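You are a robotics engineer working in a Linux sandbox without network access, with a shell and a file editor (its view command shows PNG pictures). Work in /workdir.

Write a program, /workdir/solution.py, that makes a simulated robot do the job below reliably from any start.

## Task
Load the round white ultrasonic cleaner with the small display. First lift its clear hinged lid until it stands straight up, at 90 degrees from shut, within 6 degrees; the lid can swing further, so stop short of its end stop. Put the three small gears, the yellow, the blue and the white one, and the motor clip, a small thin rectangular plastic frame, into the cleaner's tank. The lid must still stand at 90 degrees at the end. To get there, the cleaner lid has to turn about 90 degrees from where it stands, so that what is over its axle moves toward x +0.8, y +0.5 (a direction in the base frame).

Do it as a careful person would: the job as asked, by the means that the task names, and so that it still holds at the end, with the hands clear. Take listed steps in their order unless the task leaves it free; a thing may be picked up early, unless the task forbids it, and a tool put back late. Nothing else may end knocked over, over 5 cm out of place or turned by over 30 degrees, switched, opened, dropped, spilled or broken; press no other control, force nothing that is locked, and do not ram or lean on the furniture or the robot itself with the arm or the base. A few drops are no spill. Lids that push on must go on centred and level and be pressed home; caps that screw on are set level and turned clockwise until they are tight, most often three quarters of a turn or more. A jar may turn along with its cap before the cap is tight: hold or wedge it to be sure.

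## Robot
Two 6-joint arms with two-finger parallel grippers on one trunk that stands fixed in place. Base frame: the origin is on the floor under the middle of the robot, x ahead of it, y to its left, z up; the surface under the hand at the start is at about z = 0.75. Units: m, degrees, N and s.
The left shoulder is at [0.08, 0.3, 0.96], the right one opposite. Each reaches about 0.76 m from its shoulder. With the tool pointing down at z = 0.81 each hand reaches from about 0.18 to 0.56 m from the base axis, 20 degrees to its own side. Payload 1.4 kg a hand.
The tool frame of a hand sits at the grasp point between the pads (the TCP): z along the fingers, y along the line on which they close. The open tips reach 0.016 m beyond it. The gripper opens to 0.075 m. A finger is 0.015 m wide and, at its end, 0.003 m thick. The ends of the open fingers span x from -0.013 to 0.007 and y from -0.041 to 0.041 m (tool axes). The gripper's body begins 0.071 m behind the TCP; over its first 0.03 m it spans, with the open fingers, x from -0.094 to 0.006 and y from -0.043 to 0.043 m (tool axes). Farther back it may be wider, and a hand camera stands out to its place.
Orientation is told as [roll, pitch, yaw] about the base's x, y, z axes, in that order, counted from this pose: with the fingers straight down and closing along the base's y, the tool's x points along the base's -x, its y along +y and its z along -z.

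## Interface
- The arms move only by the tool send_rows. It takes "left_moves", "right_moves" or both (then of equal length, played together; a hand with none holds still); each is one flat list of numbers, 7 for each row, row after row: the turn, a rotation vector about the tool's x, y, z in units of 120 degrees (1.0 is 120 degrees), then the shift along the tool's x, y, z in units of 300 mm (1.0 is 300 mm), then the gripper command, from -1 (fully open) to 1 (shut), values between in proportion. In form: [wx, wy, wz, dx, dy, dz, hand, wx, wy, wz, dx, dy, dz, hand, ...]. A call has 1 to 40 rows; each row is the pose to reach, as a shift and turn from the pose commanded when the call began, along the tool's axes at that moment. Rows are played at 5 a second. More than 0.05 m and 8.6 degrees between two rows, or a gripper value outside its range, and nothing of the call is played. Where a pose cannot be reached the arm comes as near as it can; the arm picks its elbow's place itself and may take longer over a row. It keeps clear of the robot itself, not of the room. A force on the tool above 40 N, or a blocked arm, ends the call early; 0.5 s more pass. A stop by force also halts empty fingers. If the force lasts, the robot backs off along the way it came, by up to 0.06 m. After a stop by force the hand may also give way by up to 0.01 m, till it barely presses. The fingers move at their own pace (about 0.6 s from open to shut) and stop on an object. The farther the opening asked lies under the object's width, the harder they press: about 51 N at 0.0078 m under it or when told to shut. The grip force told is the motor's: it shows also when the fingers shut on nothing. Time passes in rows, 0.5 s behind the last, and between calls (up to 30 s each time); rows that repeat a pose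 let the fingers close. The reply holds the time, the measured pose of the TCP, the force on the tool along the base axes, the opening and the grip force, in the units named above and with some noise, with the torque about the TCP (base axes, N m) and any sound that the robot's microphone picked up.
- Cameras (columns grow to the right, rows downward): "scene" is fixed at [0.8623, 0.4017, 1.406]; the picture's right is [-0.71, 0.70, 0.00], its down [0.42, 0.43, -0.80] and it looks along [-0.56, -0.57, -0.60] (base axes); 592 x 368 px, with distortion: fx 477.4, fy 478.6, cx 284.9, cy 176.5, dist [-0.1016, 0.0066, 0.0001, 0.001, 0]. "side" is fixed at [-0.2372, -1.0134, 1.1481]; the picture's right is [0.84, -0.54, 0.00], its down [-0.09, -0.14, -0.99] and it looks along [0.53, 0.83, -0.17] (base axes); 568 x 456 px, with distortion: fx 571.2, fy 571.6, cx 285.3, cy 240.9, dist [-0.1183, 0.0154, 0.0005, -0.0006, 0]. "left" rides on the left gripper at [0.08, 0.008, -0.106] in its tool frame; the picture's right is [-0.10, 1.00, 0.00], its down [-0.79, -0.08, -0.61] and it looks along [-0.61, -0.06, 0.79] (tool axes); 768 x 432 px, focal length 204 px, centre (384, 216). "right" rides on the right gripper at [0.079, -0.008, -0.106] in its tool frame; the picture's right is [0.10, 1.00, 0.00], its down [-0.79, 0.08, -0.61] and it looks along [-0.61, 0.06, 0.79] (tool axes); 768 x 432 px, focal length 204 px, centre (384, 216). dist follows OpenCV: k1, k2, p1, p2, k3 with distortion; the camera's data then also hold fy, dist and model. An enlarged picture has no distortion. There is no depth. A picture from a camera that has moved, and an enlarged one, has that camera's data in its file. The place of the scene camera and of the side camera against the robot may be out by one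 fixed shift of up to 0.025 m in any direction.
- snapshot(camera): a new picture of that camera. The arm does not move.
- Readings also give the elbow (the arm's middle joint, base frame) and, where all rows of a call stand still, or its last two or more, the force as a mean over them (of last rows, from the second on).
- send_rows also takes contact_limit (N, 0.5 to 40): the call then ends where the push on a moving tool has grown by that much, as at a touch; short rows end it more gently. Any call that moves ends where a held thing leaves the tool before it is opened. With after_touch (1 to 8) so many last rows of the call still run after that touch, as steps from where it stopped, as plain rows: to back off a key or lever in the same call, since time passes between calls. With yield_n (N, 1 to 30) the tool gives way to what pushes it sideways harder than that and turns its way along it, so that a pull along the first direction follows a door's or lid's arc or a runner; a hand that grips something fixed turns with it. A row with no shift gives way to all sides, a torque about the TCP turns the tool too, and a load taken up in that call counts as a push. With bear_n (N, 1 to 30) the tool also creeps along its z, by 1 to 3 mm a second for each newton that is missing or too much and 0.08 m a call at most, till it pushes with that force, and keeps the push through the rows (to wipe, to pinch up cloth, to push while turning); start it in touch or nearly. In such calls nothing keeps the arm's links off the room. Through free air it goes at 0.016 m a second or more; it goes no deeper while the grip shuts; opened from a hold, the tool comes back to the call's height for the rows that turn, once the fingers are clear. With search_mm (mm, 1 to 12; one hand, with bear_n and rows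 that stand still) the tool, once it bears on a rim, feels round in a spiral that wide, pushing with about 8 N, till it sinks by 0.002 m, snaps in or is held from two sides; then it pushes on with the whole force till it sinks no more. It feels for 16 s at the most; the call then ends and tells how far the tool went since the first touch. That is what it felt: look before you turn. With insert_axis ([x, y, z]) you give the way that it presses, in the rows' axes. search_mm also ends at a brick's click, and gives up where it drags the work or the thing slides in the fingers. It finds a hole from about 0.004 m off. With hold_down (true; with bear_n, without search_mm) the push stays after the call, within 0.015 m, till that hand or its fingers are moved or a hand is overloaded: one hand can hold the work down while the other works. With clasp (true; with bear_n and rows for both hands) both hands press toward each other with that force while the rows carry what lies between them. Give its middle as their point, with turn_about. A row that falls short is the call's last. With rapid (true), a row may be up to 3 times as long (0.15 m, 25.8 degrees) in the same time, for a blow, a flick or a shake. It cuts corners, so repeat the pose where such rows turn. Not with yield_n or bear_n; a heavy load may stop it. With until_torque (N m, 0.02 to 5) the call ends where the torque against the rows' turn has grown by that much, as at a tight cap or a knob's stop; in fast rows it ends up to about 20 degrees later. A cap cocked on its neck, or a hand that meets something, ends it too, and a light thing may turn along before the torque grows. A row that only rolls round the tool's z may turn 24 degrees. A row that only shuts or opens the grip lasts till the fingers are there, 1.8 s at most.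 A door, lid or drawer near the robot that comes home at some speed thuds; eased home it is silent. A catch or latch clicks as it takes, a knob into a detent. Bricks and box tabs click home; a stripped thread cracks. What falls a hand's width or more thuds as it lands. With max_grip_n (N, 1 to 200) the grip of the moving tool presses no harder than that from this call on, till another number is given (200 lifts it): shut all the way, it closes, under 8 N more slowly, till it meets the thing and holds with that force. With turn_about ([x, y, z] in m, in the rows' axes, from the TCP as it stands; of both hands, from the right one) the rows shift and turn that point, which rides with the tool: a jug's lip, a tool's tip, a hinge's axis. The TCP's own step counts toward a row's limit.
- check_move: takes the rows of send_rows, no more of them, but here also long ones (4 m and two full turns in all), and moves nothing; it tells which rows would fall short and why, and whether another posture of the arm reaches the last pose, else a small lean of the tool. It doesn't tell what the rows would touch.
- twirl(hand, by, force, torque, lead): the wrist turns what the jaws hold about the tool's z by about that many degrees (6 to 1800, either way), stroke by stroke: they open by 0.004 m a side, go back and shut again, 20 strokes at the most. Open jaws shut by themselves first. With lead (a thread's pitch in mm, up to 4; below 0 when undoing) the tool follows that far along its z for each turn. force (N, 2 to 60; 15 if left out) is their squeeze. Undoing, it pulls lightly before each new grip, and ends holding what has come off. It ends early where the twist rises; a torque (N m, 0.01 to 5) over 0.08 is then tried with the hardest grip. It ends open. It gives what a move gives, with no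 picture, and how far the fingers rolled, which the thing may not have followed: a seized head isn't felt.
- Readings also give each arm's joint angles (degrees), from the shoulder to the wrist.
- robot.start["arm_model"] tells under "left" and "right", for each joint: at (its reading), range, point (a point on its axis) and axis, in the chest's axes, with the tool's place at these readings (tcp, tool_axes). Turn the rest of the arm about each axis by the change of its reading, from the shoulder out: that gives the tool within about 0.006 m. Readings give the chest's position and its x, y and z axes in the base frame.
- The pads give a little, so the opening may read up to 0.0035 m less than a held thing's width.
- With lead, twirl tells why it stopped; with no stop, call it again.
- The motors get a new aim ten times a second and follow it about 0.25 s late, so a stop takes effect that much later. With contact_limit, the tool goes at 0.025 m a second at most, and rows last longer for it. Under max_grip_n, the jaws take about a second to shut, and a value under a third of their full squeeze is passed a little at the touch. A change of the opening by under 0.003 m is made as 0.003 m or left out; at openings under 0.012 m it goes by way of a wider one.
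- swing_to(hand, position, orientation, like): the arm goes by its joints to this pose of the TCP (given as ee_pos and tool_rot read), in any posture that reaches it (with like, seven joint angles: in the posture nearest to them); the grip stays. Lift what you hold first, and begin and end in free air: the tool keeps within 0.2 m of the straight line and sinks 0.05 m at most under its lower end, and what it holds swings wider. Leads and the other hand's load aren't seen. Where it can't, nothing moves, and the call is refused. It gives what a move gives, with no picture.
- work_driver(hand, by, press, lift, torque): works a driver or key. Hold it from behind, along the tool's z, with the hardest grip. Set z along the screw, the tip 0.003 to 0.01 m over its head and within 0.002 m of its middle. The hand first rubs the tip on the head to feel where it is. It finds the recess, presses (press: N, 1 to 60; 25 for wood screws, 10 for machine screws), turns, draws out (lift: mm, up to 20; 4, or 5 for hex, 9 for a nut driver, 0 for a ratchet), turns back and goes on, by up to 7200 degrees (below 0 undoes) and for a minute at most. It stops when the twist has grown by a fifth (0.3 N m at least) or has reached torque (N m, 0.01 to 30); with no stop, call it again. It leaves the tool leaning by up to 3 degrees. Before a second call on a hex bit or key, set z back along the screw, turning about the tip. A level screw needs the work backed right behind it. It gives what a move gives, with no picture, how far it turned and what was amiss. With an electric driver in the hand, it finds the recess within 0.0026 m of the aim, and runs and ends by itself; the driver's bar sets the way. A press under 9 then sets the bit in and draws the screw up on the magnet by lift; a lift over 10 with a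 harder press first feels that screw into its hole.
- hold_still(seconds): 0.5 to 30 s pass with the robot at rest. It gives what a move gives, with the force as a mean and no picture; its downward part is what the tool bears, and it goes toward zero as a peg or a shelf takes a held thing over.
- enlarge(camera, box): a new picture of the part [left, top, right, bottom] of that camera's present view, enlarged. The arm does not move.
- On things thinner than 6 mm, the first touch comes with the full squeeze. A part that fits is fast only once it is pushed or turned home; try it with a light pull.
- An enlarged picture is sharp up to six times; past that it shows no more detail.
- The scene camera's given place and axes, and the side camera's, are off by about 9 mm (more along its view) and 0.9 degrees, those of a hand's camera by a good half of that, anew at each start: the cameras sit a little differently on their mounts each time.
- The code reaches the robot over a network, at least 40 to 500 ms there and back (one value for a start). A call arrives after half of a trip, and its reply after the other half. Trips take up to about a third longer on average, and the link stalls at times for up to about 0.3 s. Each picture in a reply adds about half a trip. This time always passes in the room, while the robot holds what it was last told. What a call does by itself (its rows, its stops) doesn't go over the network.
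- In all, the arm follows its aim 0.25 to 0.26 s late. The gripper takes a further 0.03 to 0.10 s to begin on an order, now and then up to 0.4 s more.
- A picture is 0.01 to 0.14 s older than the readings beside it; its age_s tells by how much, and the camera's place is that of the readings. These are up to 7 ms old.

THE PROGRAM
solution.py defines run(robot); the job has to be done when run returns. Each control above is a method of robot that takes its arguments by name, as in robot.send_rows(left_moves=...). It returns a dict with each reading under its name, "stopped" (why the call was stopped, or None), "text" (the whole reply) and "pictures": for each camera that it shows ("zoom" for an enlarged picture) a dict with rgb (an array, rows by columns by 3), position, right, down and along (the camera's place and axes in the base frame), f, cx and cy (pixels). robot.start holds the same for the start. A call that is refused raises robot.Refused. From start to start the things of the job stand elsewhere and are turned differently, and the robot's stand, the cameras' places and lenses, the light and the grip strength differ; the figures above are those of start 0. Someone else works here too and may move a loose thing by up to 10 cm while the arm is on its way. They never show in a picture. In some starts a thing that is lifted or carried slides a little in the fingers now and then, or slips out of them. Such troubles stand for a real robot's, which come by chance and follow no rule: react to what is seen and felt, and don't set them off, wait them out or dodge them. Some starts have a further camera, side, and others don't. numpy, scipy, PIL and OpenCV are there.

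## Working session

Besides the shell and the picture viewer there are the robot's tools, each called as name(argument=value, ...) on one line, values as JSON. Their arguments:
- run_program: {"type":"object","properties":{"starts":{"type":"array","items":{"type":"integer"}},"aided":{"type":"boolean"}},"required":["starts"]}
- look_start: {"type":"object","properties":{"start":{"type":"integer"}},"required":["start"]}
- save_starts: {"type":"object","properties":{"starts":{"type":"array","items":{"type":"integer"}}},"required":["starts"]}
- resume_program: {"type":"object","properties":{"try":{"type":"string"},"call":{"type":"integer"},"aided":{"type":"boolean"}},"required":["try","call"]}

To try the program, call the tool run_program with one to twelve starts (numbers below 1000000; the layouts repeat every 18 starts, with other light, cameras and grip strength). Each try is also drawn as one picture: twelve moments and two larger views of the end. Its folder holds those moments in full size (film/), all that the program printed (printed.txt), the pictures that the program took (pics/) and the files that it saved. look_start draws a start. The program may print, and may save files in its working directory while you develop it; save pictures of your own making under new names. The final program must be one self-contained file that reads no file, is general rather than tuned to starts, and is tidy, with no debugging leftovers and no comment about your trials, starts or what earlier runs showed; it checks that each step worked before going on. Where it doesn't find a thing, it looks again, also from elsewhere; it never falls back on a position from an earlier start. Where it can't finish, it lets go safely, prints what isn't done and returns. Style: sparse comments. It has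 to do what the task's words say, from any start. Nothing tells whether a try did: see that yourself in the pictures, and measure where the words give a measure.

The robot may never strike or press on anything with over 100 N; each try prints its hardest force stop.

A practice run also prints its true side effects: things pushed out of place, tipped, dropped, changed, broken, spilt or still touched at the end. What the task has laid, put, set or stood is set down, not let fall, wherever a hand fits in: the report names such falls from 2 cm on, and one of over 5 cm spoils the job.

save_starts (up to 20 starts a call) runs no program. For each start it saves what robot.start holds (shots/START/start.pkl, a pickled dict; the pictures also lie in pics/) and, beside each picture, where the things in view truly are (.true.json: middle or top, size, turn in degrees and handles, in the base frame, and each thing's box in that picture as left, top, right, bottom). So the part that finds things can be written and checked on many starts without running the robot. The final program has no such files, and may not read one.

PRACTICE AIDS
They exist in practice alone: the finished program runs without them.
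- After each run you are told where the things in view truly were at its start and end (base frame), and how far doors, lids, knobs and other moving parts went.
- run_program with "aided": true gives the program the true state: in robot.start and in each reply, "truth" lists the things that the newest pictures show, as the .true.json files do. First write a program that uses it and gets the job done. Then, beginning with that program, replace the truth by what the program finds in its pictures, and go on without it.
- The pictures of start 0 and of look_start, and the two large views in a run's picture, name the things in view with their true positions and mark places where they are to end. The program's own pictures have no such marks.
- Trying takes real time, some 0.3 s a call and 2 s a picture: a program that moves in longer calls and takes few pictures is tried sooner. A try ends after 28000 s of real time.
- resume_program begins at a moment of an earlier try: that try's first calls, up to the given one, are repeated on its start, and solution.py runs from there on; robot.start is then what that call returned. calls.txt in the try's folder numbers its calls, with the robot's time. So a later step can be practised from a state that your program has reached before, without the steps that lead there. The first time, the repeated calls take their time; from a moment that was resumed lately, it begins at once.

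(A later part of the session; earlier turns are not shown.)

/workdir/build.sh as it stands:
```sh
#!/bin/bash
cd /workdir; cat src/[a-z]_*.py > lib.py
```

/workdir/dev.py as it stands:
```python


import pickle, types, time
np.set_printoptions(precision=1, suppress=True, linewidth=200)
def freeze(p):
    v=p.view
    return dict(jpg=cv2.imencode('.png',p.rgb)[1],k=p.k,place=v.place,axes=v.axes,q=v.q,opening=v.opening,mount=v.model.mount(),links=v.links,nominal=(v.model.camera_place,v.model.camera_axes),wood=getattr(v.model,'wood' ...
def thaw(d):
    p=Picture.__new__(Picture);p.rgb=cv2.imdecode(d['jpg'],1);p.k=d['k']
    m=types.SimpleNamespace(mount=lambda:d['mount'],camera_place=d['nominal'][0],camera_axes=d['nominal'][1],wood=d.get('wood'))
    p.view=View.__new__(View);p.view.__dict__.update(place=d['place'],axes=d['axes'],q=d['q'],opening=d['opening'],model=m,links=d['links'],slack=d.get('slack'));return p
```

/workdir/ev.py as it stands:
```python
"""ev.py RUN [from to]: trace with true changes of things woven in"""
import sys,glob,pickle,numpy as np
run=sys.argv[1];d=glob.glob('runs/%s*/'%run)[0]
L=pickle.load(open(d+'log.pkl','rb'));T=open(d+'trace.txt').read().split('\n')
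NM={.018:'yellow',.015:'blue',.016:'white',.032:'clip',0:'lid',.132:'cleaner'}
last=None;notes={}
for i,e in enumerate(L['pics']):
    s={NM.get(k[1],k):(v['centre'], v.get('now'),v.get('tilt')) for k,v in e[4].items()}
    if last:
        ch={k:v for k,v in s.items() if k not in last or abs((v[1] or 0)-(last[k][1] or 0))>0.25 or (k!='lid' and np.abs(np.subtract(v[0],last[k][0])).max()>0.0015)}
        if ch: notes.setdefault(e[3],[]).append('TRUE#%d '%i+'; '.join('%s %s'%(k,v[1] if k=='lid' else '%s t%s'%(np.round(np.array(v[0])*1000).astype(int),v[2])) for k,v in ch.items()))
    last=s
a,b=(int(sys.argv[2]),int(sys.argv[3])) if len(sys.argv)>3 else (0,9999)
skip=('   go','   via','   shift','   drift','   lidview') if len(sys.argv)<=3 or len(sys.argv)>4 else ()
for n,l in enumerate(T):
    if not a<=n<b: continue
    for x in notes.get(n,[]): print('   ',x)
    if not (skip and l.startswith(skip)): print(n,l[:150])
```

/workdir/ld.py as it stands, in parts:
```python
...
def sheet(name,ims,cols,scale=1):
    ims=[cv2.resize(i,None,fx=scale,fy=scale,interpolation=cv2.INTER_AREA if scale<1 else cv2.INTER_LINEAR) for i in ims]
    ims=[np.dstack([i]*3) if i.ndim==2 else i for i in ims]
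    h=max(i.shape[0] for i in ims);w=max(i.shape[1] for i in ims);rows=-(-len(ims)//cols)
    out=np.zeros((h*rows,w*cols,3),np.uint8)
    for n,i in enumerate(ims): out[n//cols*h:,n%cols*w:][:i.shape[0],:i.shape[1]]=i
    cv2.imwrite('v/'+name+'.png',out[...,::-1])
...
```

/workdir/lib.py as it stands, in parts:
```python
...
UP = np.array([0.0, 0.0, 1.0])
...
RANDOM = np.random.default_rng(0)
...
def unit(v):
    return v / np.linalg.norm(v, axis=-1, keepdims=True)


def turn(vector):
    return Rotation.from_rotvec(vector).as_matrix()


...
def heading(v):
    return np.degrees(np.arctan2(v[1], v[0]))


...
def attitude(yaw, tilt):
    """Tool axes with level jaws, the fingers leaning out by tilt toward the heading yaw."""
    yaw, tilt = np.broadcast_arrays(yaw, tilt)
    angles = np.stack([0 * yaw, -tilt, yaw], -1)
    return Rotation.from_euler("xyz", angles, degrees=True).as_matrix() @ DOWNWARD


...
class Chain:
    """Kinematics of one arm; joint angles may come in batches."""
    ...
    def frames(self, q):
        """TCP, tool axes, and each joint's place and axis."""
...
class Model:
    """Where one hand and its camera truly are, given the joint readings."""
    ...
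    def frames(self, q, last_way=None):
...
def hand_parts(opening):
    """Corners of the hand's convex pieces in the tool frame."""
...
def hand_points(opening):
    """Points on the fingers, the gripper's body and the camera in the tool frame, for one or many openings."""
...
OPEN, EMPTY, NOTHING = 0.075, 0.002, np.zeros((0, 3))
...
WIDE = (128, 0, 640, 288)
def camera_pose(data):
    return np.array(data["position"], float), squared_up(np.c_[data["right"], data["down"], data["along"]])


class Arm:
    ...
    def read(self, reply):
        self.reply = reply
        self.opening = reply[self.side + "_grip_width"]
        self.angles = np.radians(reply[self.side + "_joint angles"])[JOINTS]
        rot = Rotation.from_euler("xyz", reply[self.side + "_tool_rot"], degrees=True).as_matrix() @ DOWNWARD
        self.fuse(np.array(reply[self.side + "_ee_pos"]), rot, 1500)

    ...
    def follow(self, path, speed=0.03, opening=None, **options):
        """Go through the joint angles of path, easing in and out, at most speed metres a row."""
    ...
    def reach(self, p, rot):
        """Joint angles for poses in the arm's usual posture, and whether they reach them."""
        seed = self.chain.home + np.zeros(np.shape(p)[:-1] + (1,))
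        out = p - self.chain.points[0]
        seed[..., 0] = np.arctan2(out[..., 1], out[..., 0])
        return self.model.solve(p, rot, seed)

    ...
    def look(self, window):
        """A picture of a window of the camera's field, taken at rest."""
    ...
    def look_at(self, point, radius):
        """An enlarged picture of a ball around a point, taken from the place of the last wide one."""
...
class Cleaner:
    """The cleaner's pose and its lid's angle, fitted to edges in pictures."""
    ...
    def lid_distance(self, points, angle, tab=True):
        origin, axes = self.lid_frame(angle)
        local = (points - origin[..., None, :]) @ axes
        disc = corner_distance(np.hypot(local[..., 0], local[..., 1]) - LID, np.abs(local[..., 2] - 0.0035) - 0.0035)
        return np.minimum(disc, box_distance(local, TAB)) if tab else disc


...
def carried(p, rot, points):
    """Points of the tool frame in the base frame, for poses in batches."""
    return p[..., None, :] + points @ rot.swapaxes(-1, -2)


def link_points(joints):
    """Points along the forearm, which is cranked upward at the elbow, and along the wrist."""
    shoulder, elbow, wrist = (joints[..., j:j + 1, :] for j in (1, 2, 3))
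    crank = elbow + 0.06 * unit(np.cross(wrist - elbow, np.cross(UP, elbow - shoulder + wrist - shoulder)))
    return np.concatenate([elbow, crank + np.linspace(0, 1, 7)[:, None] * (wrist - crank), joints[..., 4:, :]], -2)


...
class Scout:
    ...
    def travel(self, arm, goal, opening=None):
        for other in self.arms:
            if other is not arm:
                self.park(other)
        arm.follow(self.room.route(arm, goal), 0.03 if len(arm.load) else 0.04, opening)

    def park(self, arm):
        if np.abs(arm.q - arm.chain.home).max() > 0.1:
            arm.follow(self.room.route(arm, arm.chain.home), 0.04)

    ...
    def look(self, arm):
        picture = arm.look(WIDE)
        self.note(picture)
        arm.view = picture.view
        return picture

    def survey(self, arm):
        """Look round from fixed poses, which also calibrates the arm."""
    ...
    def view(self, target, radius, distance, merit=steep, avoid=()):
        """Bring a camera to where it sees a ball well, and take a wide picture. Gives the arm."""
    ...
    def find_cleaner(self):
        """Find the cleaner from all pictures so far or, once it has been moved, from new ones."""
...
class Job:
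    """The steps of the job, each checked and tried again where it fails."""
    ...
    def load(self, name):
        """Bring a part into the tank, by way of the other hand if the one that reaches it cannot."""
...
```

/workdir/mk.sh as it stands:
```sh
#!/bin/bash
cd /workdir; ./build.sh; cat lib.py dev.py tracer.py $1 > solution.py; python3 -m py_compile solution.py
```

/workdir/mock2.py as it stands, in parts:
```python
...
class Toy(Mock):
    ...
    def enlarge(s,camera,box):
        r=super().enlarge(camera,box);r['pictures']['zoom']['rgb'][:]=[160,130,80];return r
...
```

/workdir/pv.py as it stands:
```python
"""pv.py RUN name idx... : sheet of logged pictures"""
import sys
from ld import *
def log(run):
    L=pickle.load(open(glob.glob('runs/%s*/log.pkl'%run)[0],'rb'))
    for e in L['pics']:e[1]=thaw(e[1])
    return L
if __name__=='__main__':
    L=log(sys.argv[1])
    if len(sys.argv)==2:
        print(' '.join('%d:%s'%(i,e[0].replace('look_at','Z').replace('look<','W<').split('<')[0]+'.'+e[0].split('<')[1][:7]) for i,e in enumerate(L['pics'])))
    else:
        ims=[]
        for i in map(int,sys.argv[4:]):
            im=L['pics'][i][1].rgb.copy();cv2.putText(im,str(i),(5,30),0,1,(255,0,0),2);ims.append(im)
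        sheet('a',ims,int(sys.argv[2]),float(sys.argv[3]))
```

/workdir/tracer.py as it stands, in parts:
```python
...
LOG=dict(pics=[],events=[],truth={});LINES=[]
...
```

View /workdir/start0/pics/000_side.png

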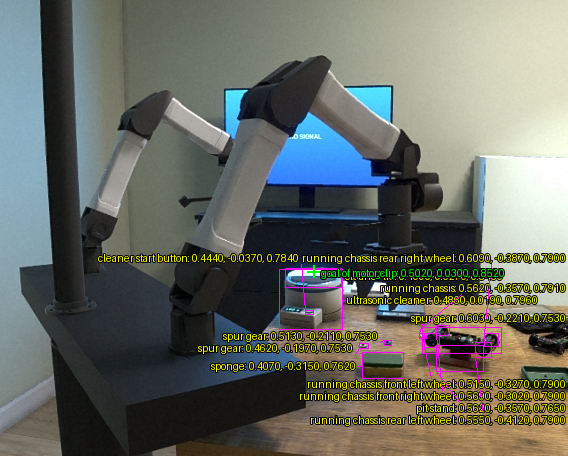

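```bash
cd /workdir && cat > ex6.py <<'E'
def _r(self):
    sc=self.scout;R,Lf=self.arms
    sc.find_cleaner();sc.survey(Lf);sc.park(Lf)
    LOG['wrist']=[]
    for p,yaw,tilt,roll,lean in (((0.40,-0.12,0.90),None,0,0,0),((0.36,-0.06,0.90),None,0,90,0),((0.42,-0.10,0.90),None,15,-90,15)):
        p=np.array(p);rot=attitude(heading(p-R.chain.points[0]),tilt)@turn(np.radians(roll)*UP)@turn(np.radians(lean)*np.array([1,0,0]))
        q,ok=R.reach(p,rot);sc.travel(R,q)
        tp,trot,joints,axes=R.model.frames(R.q)
        target=joints[5]
        for cam in ('scene','side'):
            if cam in self.robot.start['pictures']:
                d=self.robot.start['pictures'][cam];pl,ax=camera_pose(d);loc=(target-pl)@ax
                c=np.array([d['cx'],d['cy']])+d['f']*loc[:2]/loc[2];h=d['f']*0.22/loc[2]
                try:
                    z=self.robot.enlarge(camera=cam,box=[float(v) for v in (c[0]-h*1.3,c[1]-h,c[0]+h*1.3,c[1]+h)])['pictures']['zoom']
                    LOG['wrist'].append((cam,dict(rgb=z['rgb'],f=z['f'],cx=z['cx'],cy=z['cy']),camera_pose(z),(tp,trot,joints,axes)))
                except Exception as e: print(e)
        hand=np.vstack([link_points(joints),carried(tp,trot,hand_points(OPEN))])
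        for want in ((0,1,0.0),(0.7,0.7,0),(-0.6,0.8,0),(0.2,0.8,0.6),(0.2,0.9,-0.3)):
            want=unit(np.array(want,float));n=3000
            rot=attitude(RANDOM.uniform(-130,20,n),RANDOM.uniform(0,100,n))@turn(RANDOM.normal(0,.3,(n,1))*[1,0,0])@turn(RANDOM.uniform(-1.9,1.9,(n,1))*UP)
            rays=unit(np.c_[RANDOM.uniform(-0.6,-0.1,n),RANDOM.uniform(-.4,.4,n),np.ones(n)])
            pp=target-(rot@(Lf.model.camera_place+rays*RANDOM.uniform(.27,.36,(n,1)))[...,None])[...,0]
            toward=-(rot@rays[...,None])[...,0]
            qq,good=Lf.reach(pp,rot)
            own=carried(pp,rot,hand_points(OPEN))
            sco=toward@want-0.05*np.abs(qq-Lf.q).max(1)-9*~good-9*(cKDTree(hand).query(own)[0].min(1)<0.1)-9*(own[...,2].min(1)<0.90)
            k=sco.argmax()
            if sco[k]<0: continue
            Lf.follow([qq[k]],0.04)
            pic=Lf.look(WIDE);Lf.view=pic.view;pic=Lf.look_at(target,0.15)
            LOG['wrist'].append(('left',dict(rgb=pic.rgb,f=pic.k[0,0],cx=pic.k[0,2]+.5,cy=pic.k[1,2]+.5),(pic.view.place,pic.view.axes),(tp,trot,joints,axes)))
        Lf.follow([Lf.chain.home],0.04)
    return {}
Job.run=_r
E
./mk.sh ex6.py
```

```text
(no output)
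```

run_program(starts=[0], aided=true)

```text
start 0: the program ran to its end; ended at 242 s after 107 calls; force stops 0; side effects: none; picture: runs/015_start0/film.png
truly, at the start (base frame, m): cleaner lid middle [0.499, 0.027, 0.845], turned to -0.0 degrees (shut 0.0, open 105.0); spur gear middle [0.462, -0.197, 0.753], turned -39.0 degrees; ultrasonic cleaner middle [0.486, 0.019, 0.796], turned -57.0 degrees; spur gear middle [0.513, -0.211, 0.753], turned 167.0 degrees; spur gear middle [0.603, -0.221, 0.753], turned 25.0 degrees; motor clip middle [0.301, -0.156, 0.753], turned -137.0 degrees; sponge middle [0.407, -0.315, 0.762]; running chassis front left wheel middle [0.515, -0.327, 0.79], turned to 0.0 degrees (shut 0.0, open 360.0); running chassis middle [0.562, -0.357, 0.791], turned 25.0 degrees; running chassis front right wheel middle [0.569, -0.302, 0.79], turned to 0.0 degrees (shut 0.0, open 360.0); running chassis drive gear middle [0.573, -0.377, 0.791], turned to 0.0 degrees (shut 0.0, open 360.0); pit stand middle [0.562, -0.357, 0.765], turned 25.0 degrees; running chassis rear left wheel middle [0.555, -0.412, 0.79], turned to 0.0 degrees (shut 0.0, open 360.0); running chassis rear right wheel middle [0.609, -0.387, 0.79], turned to 0.0 degrees (shut 0.0, open 360.0); cleaner start button middle [0.444, -0.037, 0.784], slid to -0.0 (shut 0.0, open 0.002); ultrasonic cleaner cord middle [0.566, 0.089, 0.777]
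truly, at the end (base frame, m): cleaner lid middle [0.499, 0.027, 0.845], turned to -0.0 degrees (shut 0.0, open 105.0); spur gear middle [0.462, -0.197, 0.753], turned -39.0 degrees; ultrasonic cleaner middle [0.486, 0.019, 0.796], turned -57.0 degrees; spur gear middle [0.513, -0.211, 0.753], turned 167.0 degrees; spur gear middle [0.603, -0.221, 0.753], turned 25.0 degrees; motor clip middle [0.301, -0.156, 0.753], turned -137.0 degrees; cleaner start button middle [0.444, -0.037, 0.784], slid to -0.0 (shut 0.0, open 0.002); sponge middle [0.407, -0.315, 0.762]; ultrasonic cleaner cord middle [0.566, 0.089, 0.777]; running chassis front left wheel middle [0.515, -0.327, 0.79], turned to 0.0 degrees (shut 0.0, open 360.0); running chassis front right wheel middle [0.569, -0.302, 0.79], turned to 0.0 degrees (shut 0.0, open 360.0); scale tare button middle [0.668, -0.14, 0.765], slid to -0.0 (shut 0.0, open 0.002); pocket scale middle [0.67, -0.086, 0.759], turned -45.0 degrees; ultrasonic cleaner plug middle [0.619, 0.124, 0.793], turned -45.0 degrees; running chassis middle [0.562, -0.357, 0.791], turned 25.0 degrees; pit stand middle [0.562, -0.357, 0.765], turned 25.0 degrees
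truly, parts that move: cleaner lid turns from 0 (shut) to 105 (open) degrees: -0 at the start, -0 to -0 on the way, -0 at the end; running chassis front left wheel turns from 0 (shut) to 360 (open) degrees: 0 at the start, 0 to 0 on the way, 0 at the end; running chassis front right wheel turns from 0 (shut) to 360 (open) degrees: 0 at the start, 0 to 0 on the way, 0 at the end; running chassis drive gear turns from 0 (shut) to 360 (open) degrees: 0 at the start, 0 to 0 on the way, 0 at the end; running chassis rear left wheel turns from 0 (shut) to 360 (open) degrees: 0 at the start, 0 to 0 on the way, 0 at the end; running chassis rear right wheel turns from 0 (shut) to 360 (open) degrees: 0 at the start, 0 to 0 on the way, 0 at the end; cleaner start button slides from 0 (shut) to 2 (open) mm: -0 at the start, -0 to -0 on the way, -0 at the end; car power switch slides from 0 (shut) to 8 (open) mm: 0 at the start, 0 to 0 on the way, 0 at the end
-24.832672865534192 is not a number from 0 to 368
-29.832953419854164 is not a number from 0 to 368
-23.898602605091043 is not a number from 0 to 368
clock 242 cpu 70 pics 52 mb 364 []
```

```bash
cd /workdir && cat > an14.py <<'E'
import sys
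from pv import *
L=pickle.load(open('runs/015_start0/log.pkl','rb'))
def draw(im,pr,pts,col):
    h=cv2.convexHull(np.round(pr(pts)).astype(np.int32));cv2.polylines(im,[h],True,col,1)
def cyl(c,a,r,z0,z1):
    u=unit(np.cross(a,[.3,.5,.8]));v=np.cross(a,u);t=np.radians(np.arange(0,360,10))[:,None]
    ring=c+r*(np.cos(t)*u+np.sin(t)*v);return np.vstack([ring+z0*a,ring+z1*a])
ims=[]
for n,(cam,d,(pl,ax),(tp,tr,j,a)) in enumerate(L['wrist']):
    im=(255*(d['rgb']/255.)**0.6).astype(np.uint8).copy()
    pr=lambda P:(lambda l:l[...,:2]/l[...,2:]*d['f']+[d['cx']-.5,d['cy']-.5])((P-pl)@ax)
    for k in (3,4,5): cv2.circle(im,tuple(np.round(pr(j[k])).astype(int)),3,(255,0,0),-1)
    for part in hand_parts(OPEN): draw(im,pr,carried(tp,tr,part),(0,255,0))
    draw(im,pr,cyl(j[4],a[4],0.031,-0.045,0.0),(255,255,0))
    draw(im,pr,cyl(j[3],a[3],0.031,-0.035,0.035),(0,255,255))
    cv2.putText(im,'%d %s'%(n,cam),(5,25),0,.8,(255,0,0),2);ims.append(im)
idx=list(map(int,sys.argv[3:]))
print(len(ims),[i.shape for i in ims])
sheet('a',[ims[i] for i in idx] if idx else ims,int(sys.argv[1]),float(sys.argv[2]))
E
python3 an14.py 4 0.5
```

```text
18 [(453, 568, 3), (432, 768, 3), (432, 768, 3), (432, 768, 3), (432, 768, 3), (432, 768, 3), (453, 568, 3), (432, 768, 3), (432, 768, 3), (432, 768, 3), (432, 768, 3), (432, 768, 3), (453, 568, 3), (432, 768, 3), (432, 768, 3), (432, 768, 3), (432, 768, 3), (432, 768, 3)]
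```

View /workdir/v/a.png

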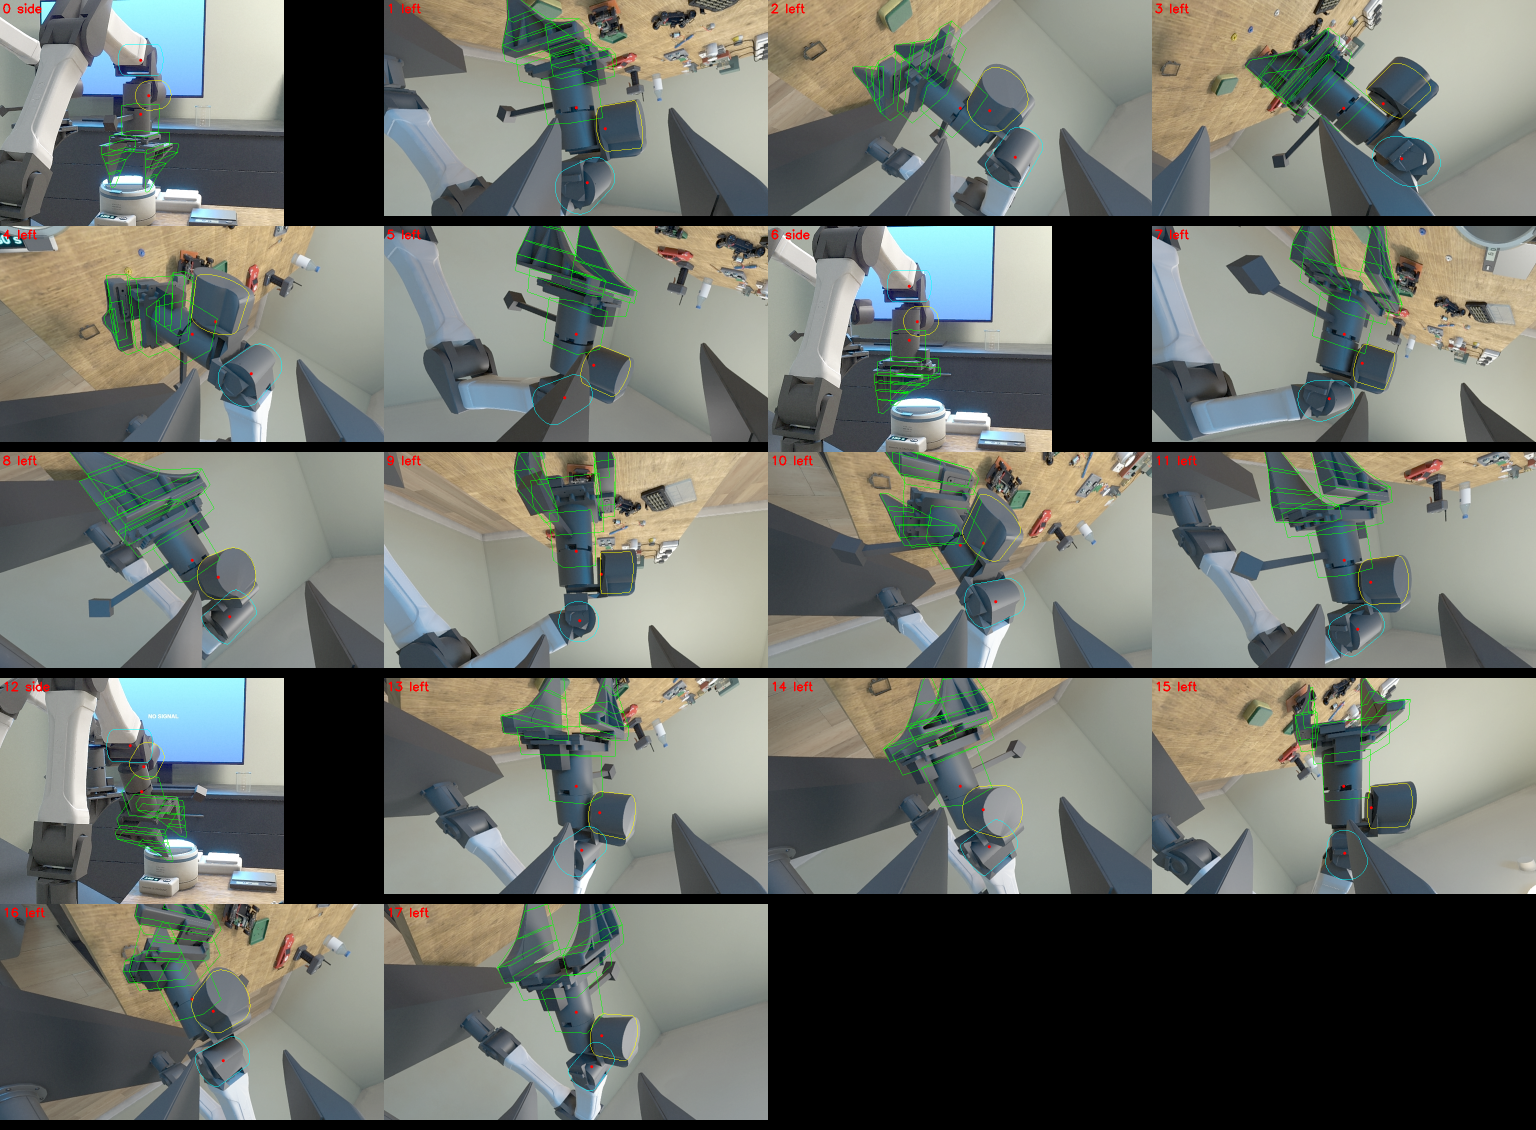

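```bash
cd /workdir && python3 an14.py 2 1 1 5 9 13 15 17
```

```text
18 [(453, 568, 3), (432, 768, 3), (432, 768, 3), (432, 768, 3), (432, 768, 3), (432, 768, 3), (453, 568, 3), (432, 768, 3), (432, 768, 3), (432, 768, 3), (432, 768, 3), (432, 768, 3), (453, 568, 3), (432, 768, 3), (432, 768, 3), (432, 768, 3), (432, 768, 3), (432, 768, 3)]
```

View /workdir/v/a.png

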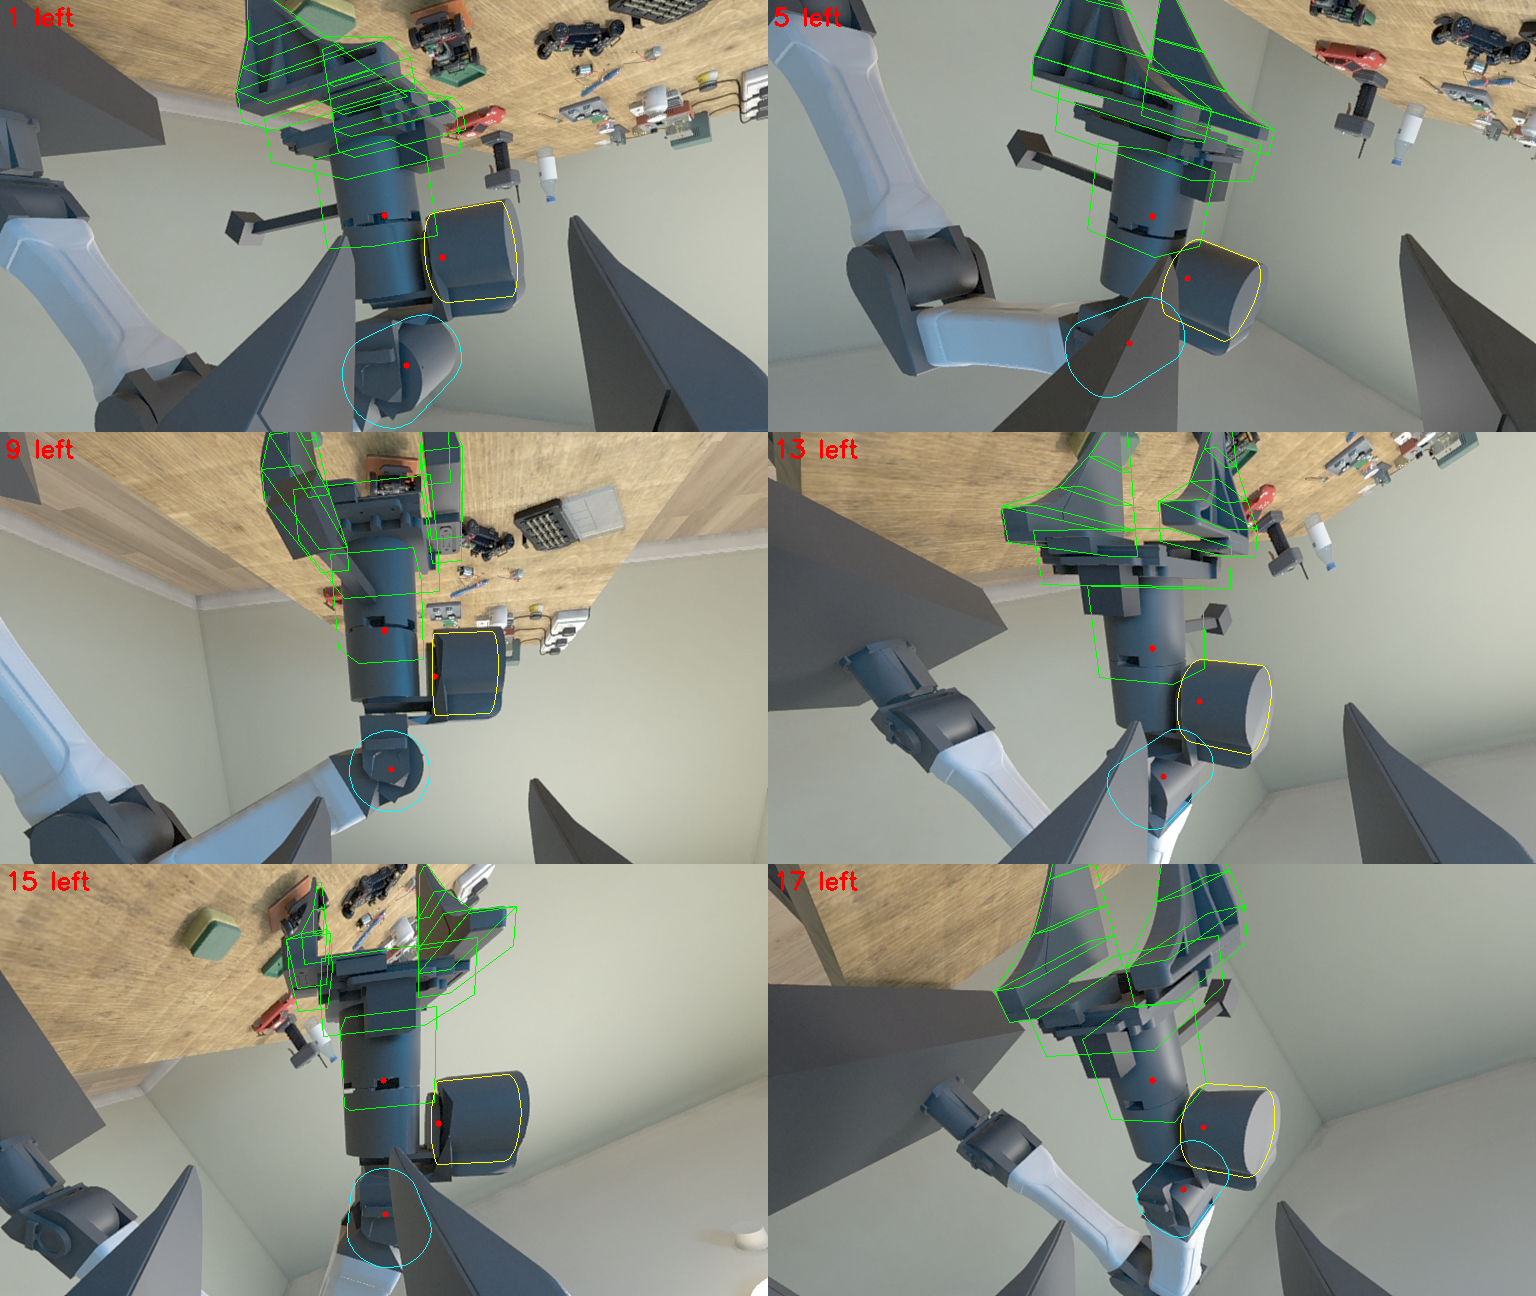

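```bash
cd /workdir && cat > an15.py <<'E'
import sys
from pv import *
s=pickle.load(open('shots/0/start.pkl','rb'))
def cyl(c,a,r,z0,z1):
    u=unit(np.cross(a,[.3,.5,.8]));v=np.cross(a,u);t=np.radians(np.arange(0,360,5))[:,None]
    ring=c+r*(np.cos(t)*u+np.sin(t)*v);return np.vstack([ring+z*a for z in np.linspace(z0,z1,25)]+[c+(ring-c)*f+z0*a for f in np.linspace(0,1,12)])
for run in sys.argv[1:]:
    L=log(run);st=pickle.load(open('shots/%d/start.pkl'%(int(run.split('start')[1])%18),'rb'))
    m=Model(Chain(st['arm_model']['right'],np.array(st['chest position']),np.eye(3)));m.errors=L['errors'][0]
    P=L['pics'];T=open(glob.glob('runs/%s*/trace.txt'%run)[0]).read().split('\n')
    last=None;out={}
    for side,cal,q0,a0,aims,q,clock,op,F,line in L['moves']:
        if 'close_in<set_down<load' not in T[line] or side!='right': continue
        k=max(i for i,e in enumerate(P) if e[3]<=line);c=Cleaner((0,0),0);c.pose=P[k][2][0]
        a0=P[k][4][('cleaner lid',0)]['now'];a1=[e[4][('cleaner lid',0)]['now'] for e in P[k:k+8]][-1]
        if k in out: continue
        out[k]=1
        p,rot,j,a=m.frames(q);pts=cyl(j[4],a[4],.031,-.05,0);bar=cyl(j[5],a[5],.03,-.06,.06)
        hp=carried(p,rot,hand_points(op))
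        print(run,k,'lid',a0,a1,'motor %.0f %.0f'%tuple(1000*c.lid_distance(pts,x).min() for x in (a0,a1)),'barrel %.0f'%(1000*c.lid_distance(bar,a0).min()),'hand %.0f'%(1000*c.lid_distance(hp,a0).min()),T[line][29:60],'low',(pts[pts[:,2].argmin()]-c.middle)@c.axes*1000)
E
ls shots; python3 an15.py 014_start36 014_start53 014_start44 014_start49 014_start51 014_start40 014_start42 014_start46
```

```text
0
1
10
11
12
13
14
15
16
17
2
3
4
5
6
7
8
9
014_start36 20 lid 89.7 89.8 motor -2 -2 barrel 36 hand 16 miss [ -9.   -5.  -15.1] F [-2. low [-20.8   9.5 127.3]
014_start36 27 lid 89.8 90.0 motor 1 2 barrel 44 hand 28 miss [ 0.7  0.6 -0.3] F [0.6, 0 low [-15.8  -6.  113.3]
014_start36 34 lid 90.0 90.4 motor -1 -0 barrel 43 hand 25 miss [-1.1  0.  -2.6] F [-1.2,  low [-18.9  30.8 113.2]
014_start36 41 lid 90.4 80.5 motor -2 -2 barrel 34 hand 17 miss [-11.2  -8.8 -16.3] F [1.1 low [-23.8  -5.8 129.7]
014_start36 46 lid 85.5 80.2 motor -2 -2 barrel 25 hand 11 miss [-11.   -8.3 -14.2] F [4.8 low [-26.2  -0.5 132. ]
014_start36 51 lid 80.5 79.3 motor -1 -1 barrel 21 hand 2 miss [ -6.4  -5.8 -14.6] F [0.1 low [-22.6 -28.2 126.5]
014_start36 56 lid 80.2 77.7 motor -2 -2 barrel 16 hand -0 miss [-12.7  -9.3 -20.9] F [4.5 low [-27.9  -7.2 134.3]
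014_start36 61 lid 79.3 79.4 motor -2 -2 barrel 17 hand 2 miss [-11.4  -5.8 -15.1] F [4.3 low [-26.6  23.7 131. ]
014_start36 66 lid 79.6 76.9 motor -2 -2 barrel 14 hand -2 miss [-11.   -7.7 -20.6] F [3.6 low [-27.8  -7.2 133.7]
014_start36 71 lid 79.4 75.5 motor -2 -2 barrel 19 hand 5 miss [ -7.7  -4.5 -17.2] F [-2. low [-25.7  -4.6 133.7]
014_start36 76 lid 76.9 75.5 motor -2 -2 barrel 15 hand 1 miss [-11.2  -8.3 -18.3] F [3.4 low [-28.7   2.5 134.6]
014_start53 19 lid 89.7 90.3 motor 2 3 barrel 43 hand 27 miss [ 1.3  0.8 -0.8] F [0.4, - low [-12.4  18.4 110.4]
014_start53 26 lid 90.3 90.3 motor 3 3 barrel 42 hand 27 miss [ 1.4 -0.  -0.8] F [0.1, - low [-15.6  -5.3 115.4]
014_start53 33 lid 90.3 84.6 motor -2 -2 barrel 38 hand 23 miss [-10.8  -8.2 -15. ] F [-1. low [-23.6   8.  129.9]
014_start53 38 lid 87.4 81.4 motor -2 -2 barrel 35 hand 17 miss [ -9.   -6.4 -12.5] F [-1. low [-19.8   8.4 129.1]
014_start53 43 lid 84.6 77.6 motor -2 -2 barrel 34 hand 18 miss [-11.7  -8.5 -16. ] F [0.3 low [-20.2   6.1 132. ]
014_start53 48 lid 81.4 78.3 motor -2 -2 barrel 28 hand 12 miss [-10.7  -7.6 -17.6] F [-0. low [-20.6   7.4 134. ]
014_start53 55 lid 78.3 89.7 motor -2 2 barrel 25 hand 8 miss [-3.5 -2.6 -7.2] F [0.1, - low [-15.6  35.3 115.1]
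014_start44 20 lid 89.6 91.1 motor -1 -0 barrel 36 hand 19 miss [-6.2 -5.5 -9.4] F [0.4, - low [-22.5   2.7 127.4]
014_start44 27 lid 91.1 91.3 motor 3 3 barrel 41 hand 26 miss [ 0.8  0.8 -0.7] F [0.2, 0 low [-19.9  -7.9 119.3]
014_start44 42 lid 91.3 91.5 motor 2 3 barrel 43 hand 27 miss [ 0.8  0.6 -0.6] F [-0.6,  low [-17.1  16.6 117.5]
014_start44 49 lid 91.5 92.0 motor -1 0 barrel 38 hand 22 miss [-3.8 -3.3 -6.5] F [-3.2,  low [-23.2   9.2 125.7]
014_start49 20 lid 90.8 91.7 motor -2 -0 barrel 37 hand 20 miss [ -6.8  -6.5 -12.7] F [-3. low [-24.  -10.1 128. ]
014_start49 27 lid 91.7 91.7 motor 11 11 barrel 41 hand 25 miss [-0.4 -0.4 -0.7] F [0.6, - low [-14.9 -26.1 113.4]
014_start49 39 lid 91.7 92.7 motor -0 2 barrel 39 hand 20 miss [-2.4 -2.5 -0.4] F [7.1, 6 low [-20.8   9.9 114.9]
014_start49 54 lid 92.7 92.7 motor 7 7 barrel 43 hand 26 miss [-0.4  0.  -2.2] F [4.5, 3 low [-14.6  21.9 114.4]
014_start51 19 lid 92.3 92.6 motor -2 -2 barrel 32 hand 15 miss [-13.5 -11.4 -19.2] F [-0. low [-26.8  12.4 129.3]
014_start51 26 lid 92.6 92.8 motor 3 4 barrel 48 hand 32 miss [ 1.4  1.2 -0.2] F [-2.2,  low [-16.7  34.4 104.1]
014_start51 68 lid 92.8 92.8 motor 7 7 barrel 44 hand 26 miss [ 0.6  0.  -1.4] F [-2.5,  low [-15.5  25.6 114.6]
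014_start40 19 lid 90.4 90.4 motor 11 11 barrel 42 hand 25 miss [1.1 0.6 0.1] F [-0.1, -0. low [-10.9  -2.2 116.6]
014_start40 26 lid 90.4 90.4 motor 13 13 barrel 50 hand 33 miss [1.  0.5 0.4] F [-0.4, -0. low [ -7.8 -10.8 117.2]
014_start40 33 lid 90.4 90.4 motor 14 14 barrel 45 hand 21 miss [1.4 0.8 1. ] F [0.9, 0.5, low [ -7.3   4.2 119.5]
014_start40 40 lid 90.4 90.4 motor 12 12 barrel 43 hand 24 miss [ 0.2 -0.8 -2.5] F [0.0, - low [-11.3 -21.8 121.1]
014_start42 20 lid 89.5 89.5 motor 16 16 barrel 42 hand 28 miss [1.3 1.2 0.3] F [-3.5, -3. low [-13.3 -26.4 117.9]
014_start42 27 lid 89.5 89.5 motor 6 6 barrel 42 hand 25 miss [ 1.3  0.3 -0.6] F [-0.9,  low [-16.3  -2.4 120.1]
014_start42 34 lid 89.5 89.5 motor 25 25 barrel 42 hand 26 miss [ 0.4  0.5 -2.1] F [0.1, 0 low [ -6.5 -30.9 119.1]
014_start42 41 lid 89.5 89.6 motor 16 16 barrel 40 hand 25 miss [ 0.6  0.6 -3.3] F [-1.9,  low [-13.6 -20.4 124.5]
014_start46 19 lid 90.7 90.7 motor 0 0 barrel 43 hand 24 miss [ 0.   0.5 -0.8] F [-0.3,  low [-17.6 -14.7 117.7]
014_start46 26 lid 90.7 91.1 motor 1 2 barrel 42 hand 25 miss [ 0.2  0.9 -1. ] F [-0.3,  low [-20.4   5.4 117.5]
014_start46 39 lid 91.1 91.1 motor 7 7 barrel 40 hand 20 miss [ 0.8  0.3 -1.4] F [0.6, 0 low [-18.8 -26.4 115. ]
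014_start46 56 lid 91.1 91.1 motor 7 7 barrel 42 hand 26 miss [-0.4 -0.4 -3.6] F [0.2, 0 low [-20.9 -21.9 120.5]
```

```bash
cd /workdir && cat runs/014_start53/printed.txt | cut -c1-600; for r in runs/01[234]_*; do echo $r; grep -n -B1 -A1 "STOP" $r/trace.txt | grep -v "^--" | cut -c1-170; done; cat t18.py
```

```text
clock 582 cpu 169 pics 61 mb 531 ['KIN right 89.3', 'LID 88.5 true 89.7', 'hand does not get to its place close_in<', 'hand does not get to its place close_in<', 'hand does not get to its place close_in<', 'hand does not get to its place close_in<', ' row 6 (right hand): held thing left too', 'LID 79.0 true 80.2', 'KIN right 89.5', 'LID 88.5 true 89.7']
runs/012_start12
36-   jaws 0.0 -> 14.4 13.7 N
37:  STOP stopped in row 3 (right hand): the held thing left the tool; the commanded pose is now the measured one clock: 133.5
38-left_ee_pos: [0.3987, 0.2968, 0.8842]
154-   go close_in<basin<<lambda> miss [ 1.3  0.3 -5.6] F [-6.6, -2.6, 6.7] w27.7 t372
155:  STOP stopped in row 1 (right hand): the held thing left the tool; the commanded pose is now the measured one clock: 375.2
156-left_ee_pos: [0.3988, 0.2966, 0.8842]
runs/013_start20
runs/013_start21
55-  plan_placing right cost 1.2 gap 10 open 19 y117 t22 l-13
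56:  STOP stopped in row 15 (right hand): the held thing left the tool; the commanded pose is now th [0.2, 0.1, 0.4]
57-TROUBLE  row 15 (right hand): held thing left tool; commanded pose is now meas send<follow<travel
runs/013_start23
57-  plan_placing right cost 1.4 gap 12 open 20 y29 t29 l5
58:  STOP stopped in row 13 (right hand): the held thing left the tool; the commanded pose is now th [1.4, 0.7, 1.2]
59-TROUBLE  row 13 (right hand): held thing left tool; commanded pose is now meas send<follow<travel
runs/013_start25
runs/013_start29
runs/013_start32
runs/014_start36
runs/014_start40
runs/014_start42
runs/014_start44
63-   jaws 0.0 -> 15.6 13.0 N
64:  STOP stopped in row 3 (right hand): the held thing left the tool; the commanded pose is now the [-0.5, -0.7, 0.2]
65-TROUBLE  row 3 (right hand): held thing left tool; commanded pose is now measu play<play<send
runs/014_start46
63-   go close_in<pick<load miss [-3.2  3.  -5.7] F [-8.8, -1.0, 2.1] w33.2 t216
64:  STOP stopped in row 3 (right hand): the held thing left the tool; the commanded pose is now the [12.7, 0.3, -2.3]
65-TROUBLE  row 3 (right hand): held thing left tool; commanded pose is now measu play<play<send
95-  plan_placing right cost 2.3 gap 9 open 37 y94 t12 l-7
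96:  STOP stopped in row 9 (right hand): the held thing left the tool; the commanded pose is now the [4.3, 3.3, 1.2]
97-TROUBLE  row 9 (right hand): held thing left tool; commanded pose is now measu play<play<send
runs/014_start49
runs/014_start51
67-   drift [-0.2  0.3  0.1] links 7
68:  STOP stopped in row 7 (right hand): the held thing left the tool; the commanded pose is now the [1.5, 2.0, -0.4]
69-TROUBLE  row 7 (right hand): held thing left tool; commanded pose is now measu play<play<send
89-   via 1
90:  STOP stopped in row 14 (right hand): the held thing left the tool; the commanded pose is now th [-2.0, -2.0, -1.0]
91-TROUBLE  row 14 (right hand): held thing left tool; commanded pose is now meas play<play<send
runs/014_start53
181-   via 1
182:  STOP stopped in row 6 (right hand): the held thing left the tool; the commanded pose is now the [-0.4, -0.2, 0.1]
183-TROUBLE  row 6 (right hand): held thing left tool; commanded pose is now measu play<play<send
import sys,types
from an7 import *
import time
np.set_printoptions(precision=3,suppress=True,linewidth=220)
NM={.018:'yellow gear',.015:'blue gear',.016:'white gear',.032:CLIP}
class NoClutter:
    def distance(s,p): return 1+0*p[...,0]
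def angles(R): return 'y%.0f t%.0f l%.0f'%(heading(np.cross(R[:,1],UP)),np.degrees(np.arctan2(-R[2,0]*-1*-1,-R[2,2]))*1,np.degrees(np.arcsin(R[2,1])))
for n in map(int,sys.argv[1:]):
    s=pickle.load(open(f'shots/{n}/start.pkl','rb'));T=things(n);rb=types.SimpleNamespace(start=s)
    arms=[Arm(rb,'right'),Arm(rb,'left')];room=Room(arms)
    l=T['cleaner lid',0];piv=np.array(l['pivot']);u=unit((np.array(l['handles'][0])-piv)*[1,1,0])
    c=Cleaner(piv+.069*u,0.);c.pose[5]=np.radians(heading(u));room.cleaner=c
    cost,steps=0,np.zeros((1,4))
    print(n,end=' ')
    c.angle=90.;taken=[]
    for key,th in sorted(T.items(),key=lambda kv:[.018,.015,.016,.032].index(kv[0][1]) if kv[0][1] in NM else 9):
        if key[0] not in('spur gear','motor clip'):continue
        part=Sighting(NM[key[1]],np.r_[th['centre'][:2],TABLE],1,th['yaw']+90)
        for a in arms:
            t=time.time();g=plan_grasp(room,a,part,NoClutter())
            if g is None: continue
            t1=time.time();load=(part.corners()-g.p)@g.rot
            pl=plan_placing(room,a,2*part.half_width(g.rot[:,1]),load,g.rot,taken);t2=time.time()
            print('  ',part.name[:5],a.side[0],'grasp %.1f gap %3.0f'%(g.cost,g.gap*1000),angles(g.rot),'| place',None if pl is None else '%.1fs fall %.0f %.1f gap %3.0f lid %3.0f %s'%(t2-t1,1e3*((pl.p+pl.rot@load.mean(0))[2]-.0035-c.floor[2]),pl.cost,pl.gap*1000,1e3*min(c.lid_distance(carried(pl.p+k*pl.away,pl.rot,hand_points(pl.opening)),90.).min() for k in (0,.3,.6,1)),angles(pl.rot)))
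            if g.cost<3 and pl: taken.append(Sighting(part.name,pl.p+pl.rot@load.mean(0),0));breakgrep: runs/013_start20/trace.txt: No such file or directory
grep: runs/013_start25/trace.txt: No such file or directory
```

```bash
cd /workdir && python3 ev.py 014_start53 160 200 | cut -c1-170; python3 ev.py 013_start21 48 70 | cut -c1-170
```

```text
160   plan_placing right cost 1.4 gap 8 open 20 y-38 t15 l10
161    via 1
    TRUE#48 white [457 -16 873] t11
162    shift cleaner_shif [-0.1 -0.2 -0.1]
163    drift [-0.1 -0.3 -0.2] links 7
164    go set_down<load<fetch miss [-0.3  1.7 -1.3] F [0.8, -1.9, 2.2] w15.5 t441
165    go close_in<set_down<load miss [-10.7  -7.6 -17.6] F [-0.5, -1.3, 4.1] w15.5 t443
166    go close_in<set_down<load miss [-5.  -5.  -4.2] F [2.9, 1.5, -0.4] w15.5 t445
167    go close_in<set_down<load miss [-11.7  -8.7 -18.5] F [-0.3, -1.6, 4.7] w15.5 t446
168    go close_in<set_down<load miss [-7.7 -4.5 -5.3] F [3.5, 1.0, 0.5] w15.5 t448
169    go close_in<set_down<load miss [-13.9  -9.1 -19.9] F [-6.1, -3.7, 3.1] w15.5 t450
170   LAG 5 [0.1 0.8 0.6 2.9 0.1 0.3] q [ 34.6  42.3  83.9  36.6 100.6  75.9] clock: 451.6 | left_ee_pos: [0.3979, 0.2994, 0.8857] | left_tool_rot: [0.4, 
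171    go close_in<set_down<load miss [-10.1  -7.8  -6.8] F [2.3, 1.5, 1.5] w15.5 t452
172    go close_in<set_down<load miss [-15.9 -11.1 -22. ] F [-2.9, -1.3, 4.5] w15.5 t454
173    go close_in<set_down<load miss [-9.4 -6.  -8.6] F [1.3, 1.8, 1.4] w15.5 t455
174   LAG 7 [ 0.   2.9  0.8  2.6 -0.   0.1] q [ 34.7  41.7  86.4  32.5 101.1  76. ] clock: 457.3 | left_ee_pos: [0.3979, 0.2994, 0.8857] | left_tool_rot: 
175    go close_in<set_down<load miss [-16.6 -11.1 -23. ] F [-2.0, -1.2, 4.5] w15.5 t457
176    go close_in<set_down<load miss [-12.3  -8.1 -10.2] F [-0.3, -0.6, 1.9] w15.5 t459
177 TROUBLE hand does not get to its place close_in<set_down<load
178    jaws 0.0 -> 15.5 14.1 N
179    go withdraw<recover<attempt miss [-0.3  1.1  1.1] F [-2.0, -1.5, -0.9] w15.5 t464
180    via 1
181   STOP stopped in row 6 (right hand): the held thing left the tool; the commanded pose is now the [-0.4, -0.2, 0.1]
182 TROUBLE  row 6 (right hand): held thing left tool; commanded pose is now measu play<play<send
183    jaws 0.0 -> 0.0 33.3 N
    TRUE#49 lid 77.6; yellow [473  -9 787] t0; white [490  -8 787] t0
184   tank#50 let go [ 35.3 -80.4 111.9] new [35.5 11.3]
185   locate#52 motor clip 1.46 [ 389.1 -206. ] off [-2.5 -0.5] links 7 el 68 z750
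186   plan_grasp right cost 0.3 gap 17 open 48 y-44 t10 l0
187    go pick<load<fetch miss [ 1.  -0.9  1. ] F [0.0, 0.0, 1.4] w47.9 t490
188   locate#54 motor clip 1.24 [ 389.1 -206.5] off [ 0.  -0.5] links 7 el 56 z750
189    drift [0.3 0.7 0.2] links 7
190    go close_in<pick<load miss [ 1.5  0.  -6.6] F [-1.7, -0.4, 7.4] w47.5 t496
191    jaws 0.0 -> 31.7 11.4 N
192    go withdraw<pick<load miss [0.  1.3 0.8] F [0.5, -1.5, -2.8] w31.7 t502
193   plan_placing right cost 2.4 gap 8 open 37 y131 t26 l-14
194    via 1
    TRUE#55 lid 78.3; clip [462   2 879] t21
195    shift cleaner_shif [-0.4 -0.   0.2]
196    drift [ 0.3 -0.4 -0.1] links 7
197    go set_down<load<fetch miss [ 0.9 -0.1 -1.7] F [0.8, -0.2, 1.2] w31.7 t517
198    go close_in<set_down<load miss [-3.5 -2.6 -7.2] F [0.1, -0.4, 2.4] w31.7 t519
199    go close_in<set_down<load miss [1.1 0.7 2.4] F [4.4, 2.9, -2.1] w31.7 t521
48    go pick<load<fetch miss [ 0.3 -0.2  0.1] F [0.3, 0.2, 1.8] w31.5 t185
49   locate#36 blue gear 0.79 [ 384.6 -168.7] off [-0.2 -0.5] links 7 el 57 z750
50    drift [ 0.6 -0.6  0.5] links 7
51    go close_in<pick<load miss [ 0.7  0.2 -5.9] F [0.0, -0.2, 7.9] w31.5 t191
52    jaws 0.0 -> 14.4 14.8 N
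53    go withdraw<pick<load miss [0.5 0.5 1.2] F [0.9, 1.5, -2.2] w14.4 t198
54   plan_placing right cost 1.2 gap 10 open 19 y117 t22 l-13
55   STOP stopped in row 15 (right hand): the held thing left the tool; the commanded pose is now th [0.2, 0.1, 0.4]
56 TROUBLE  row 15 (right hand): held thing left tool; commanded pose is now meas send<follow<travel
57    jaws 0.0 -> 0.0 0.1 N
    TRUE#37 blue [442 -10 792] t90
58   locate#38 blue gear 0.11 [443.3  -6.7] off [ 10.2 -29.5] links 7 el 77 z781
59   locate#40 blue gear 0.13 [434.5 -13.7] off [  1.5 -36.5] links 7 el 88 z781
60   locate#42 blue gear 0.09 [442.8 -17. ] off [  9.7 -39.8] links 7 el 65 z781
61   locate#52 blue gear 0.07 [ 500.9 -293.1] off [-12.    8.5] links 7 el 75 z750
62   locate#54 blue gear 0.00 [ 507.  -100.7] off [-25. -25.] links 7 el 76 z750
63    via 1
64 survey left [12, 9, 10, 27, 26, 14, 14, 7, 11, 22, 25, 11, 10, 13, 10, 16, 10, 20, 19, 16, 17, 16, 18, 10, 9, 17, 13, 16, 15, 8, 10, 11, 9, 8, 8, 8, 8
65    via 1
66    via 1
67    via 1
68 TROUBLE blue gear is not to be seen find<load<fetch
69 TROUBLE no clear way for arm route<travel<view
```

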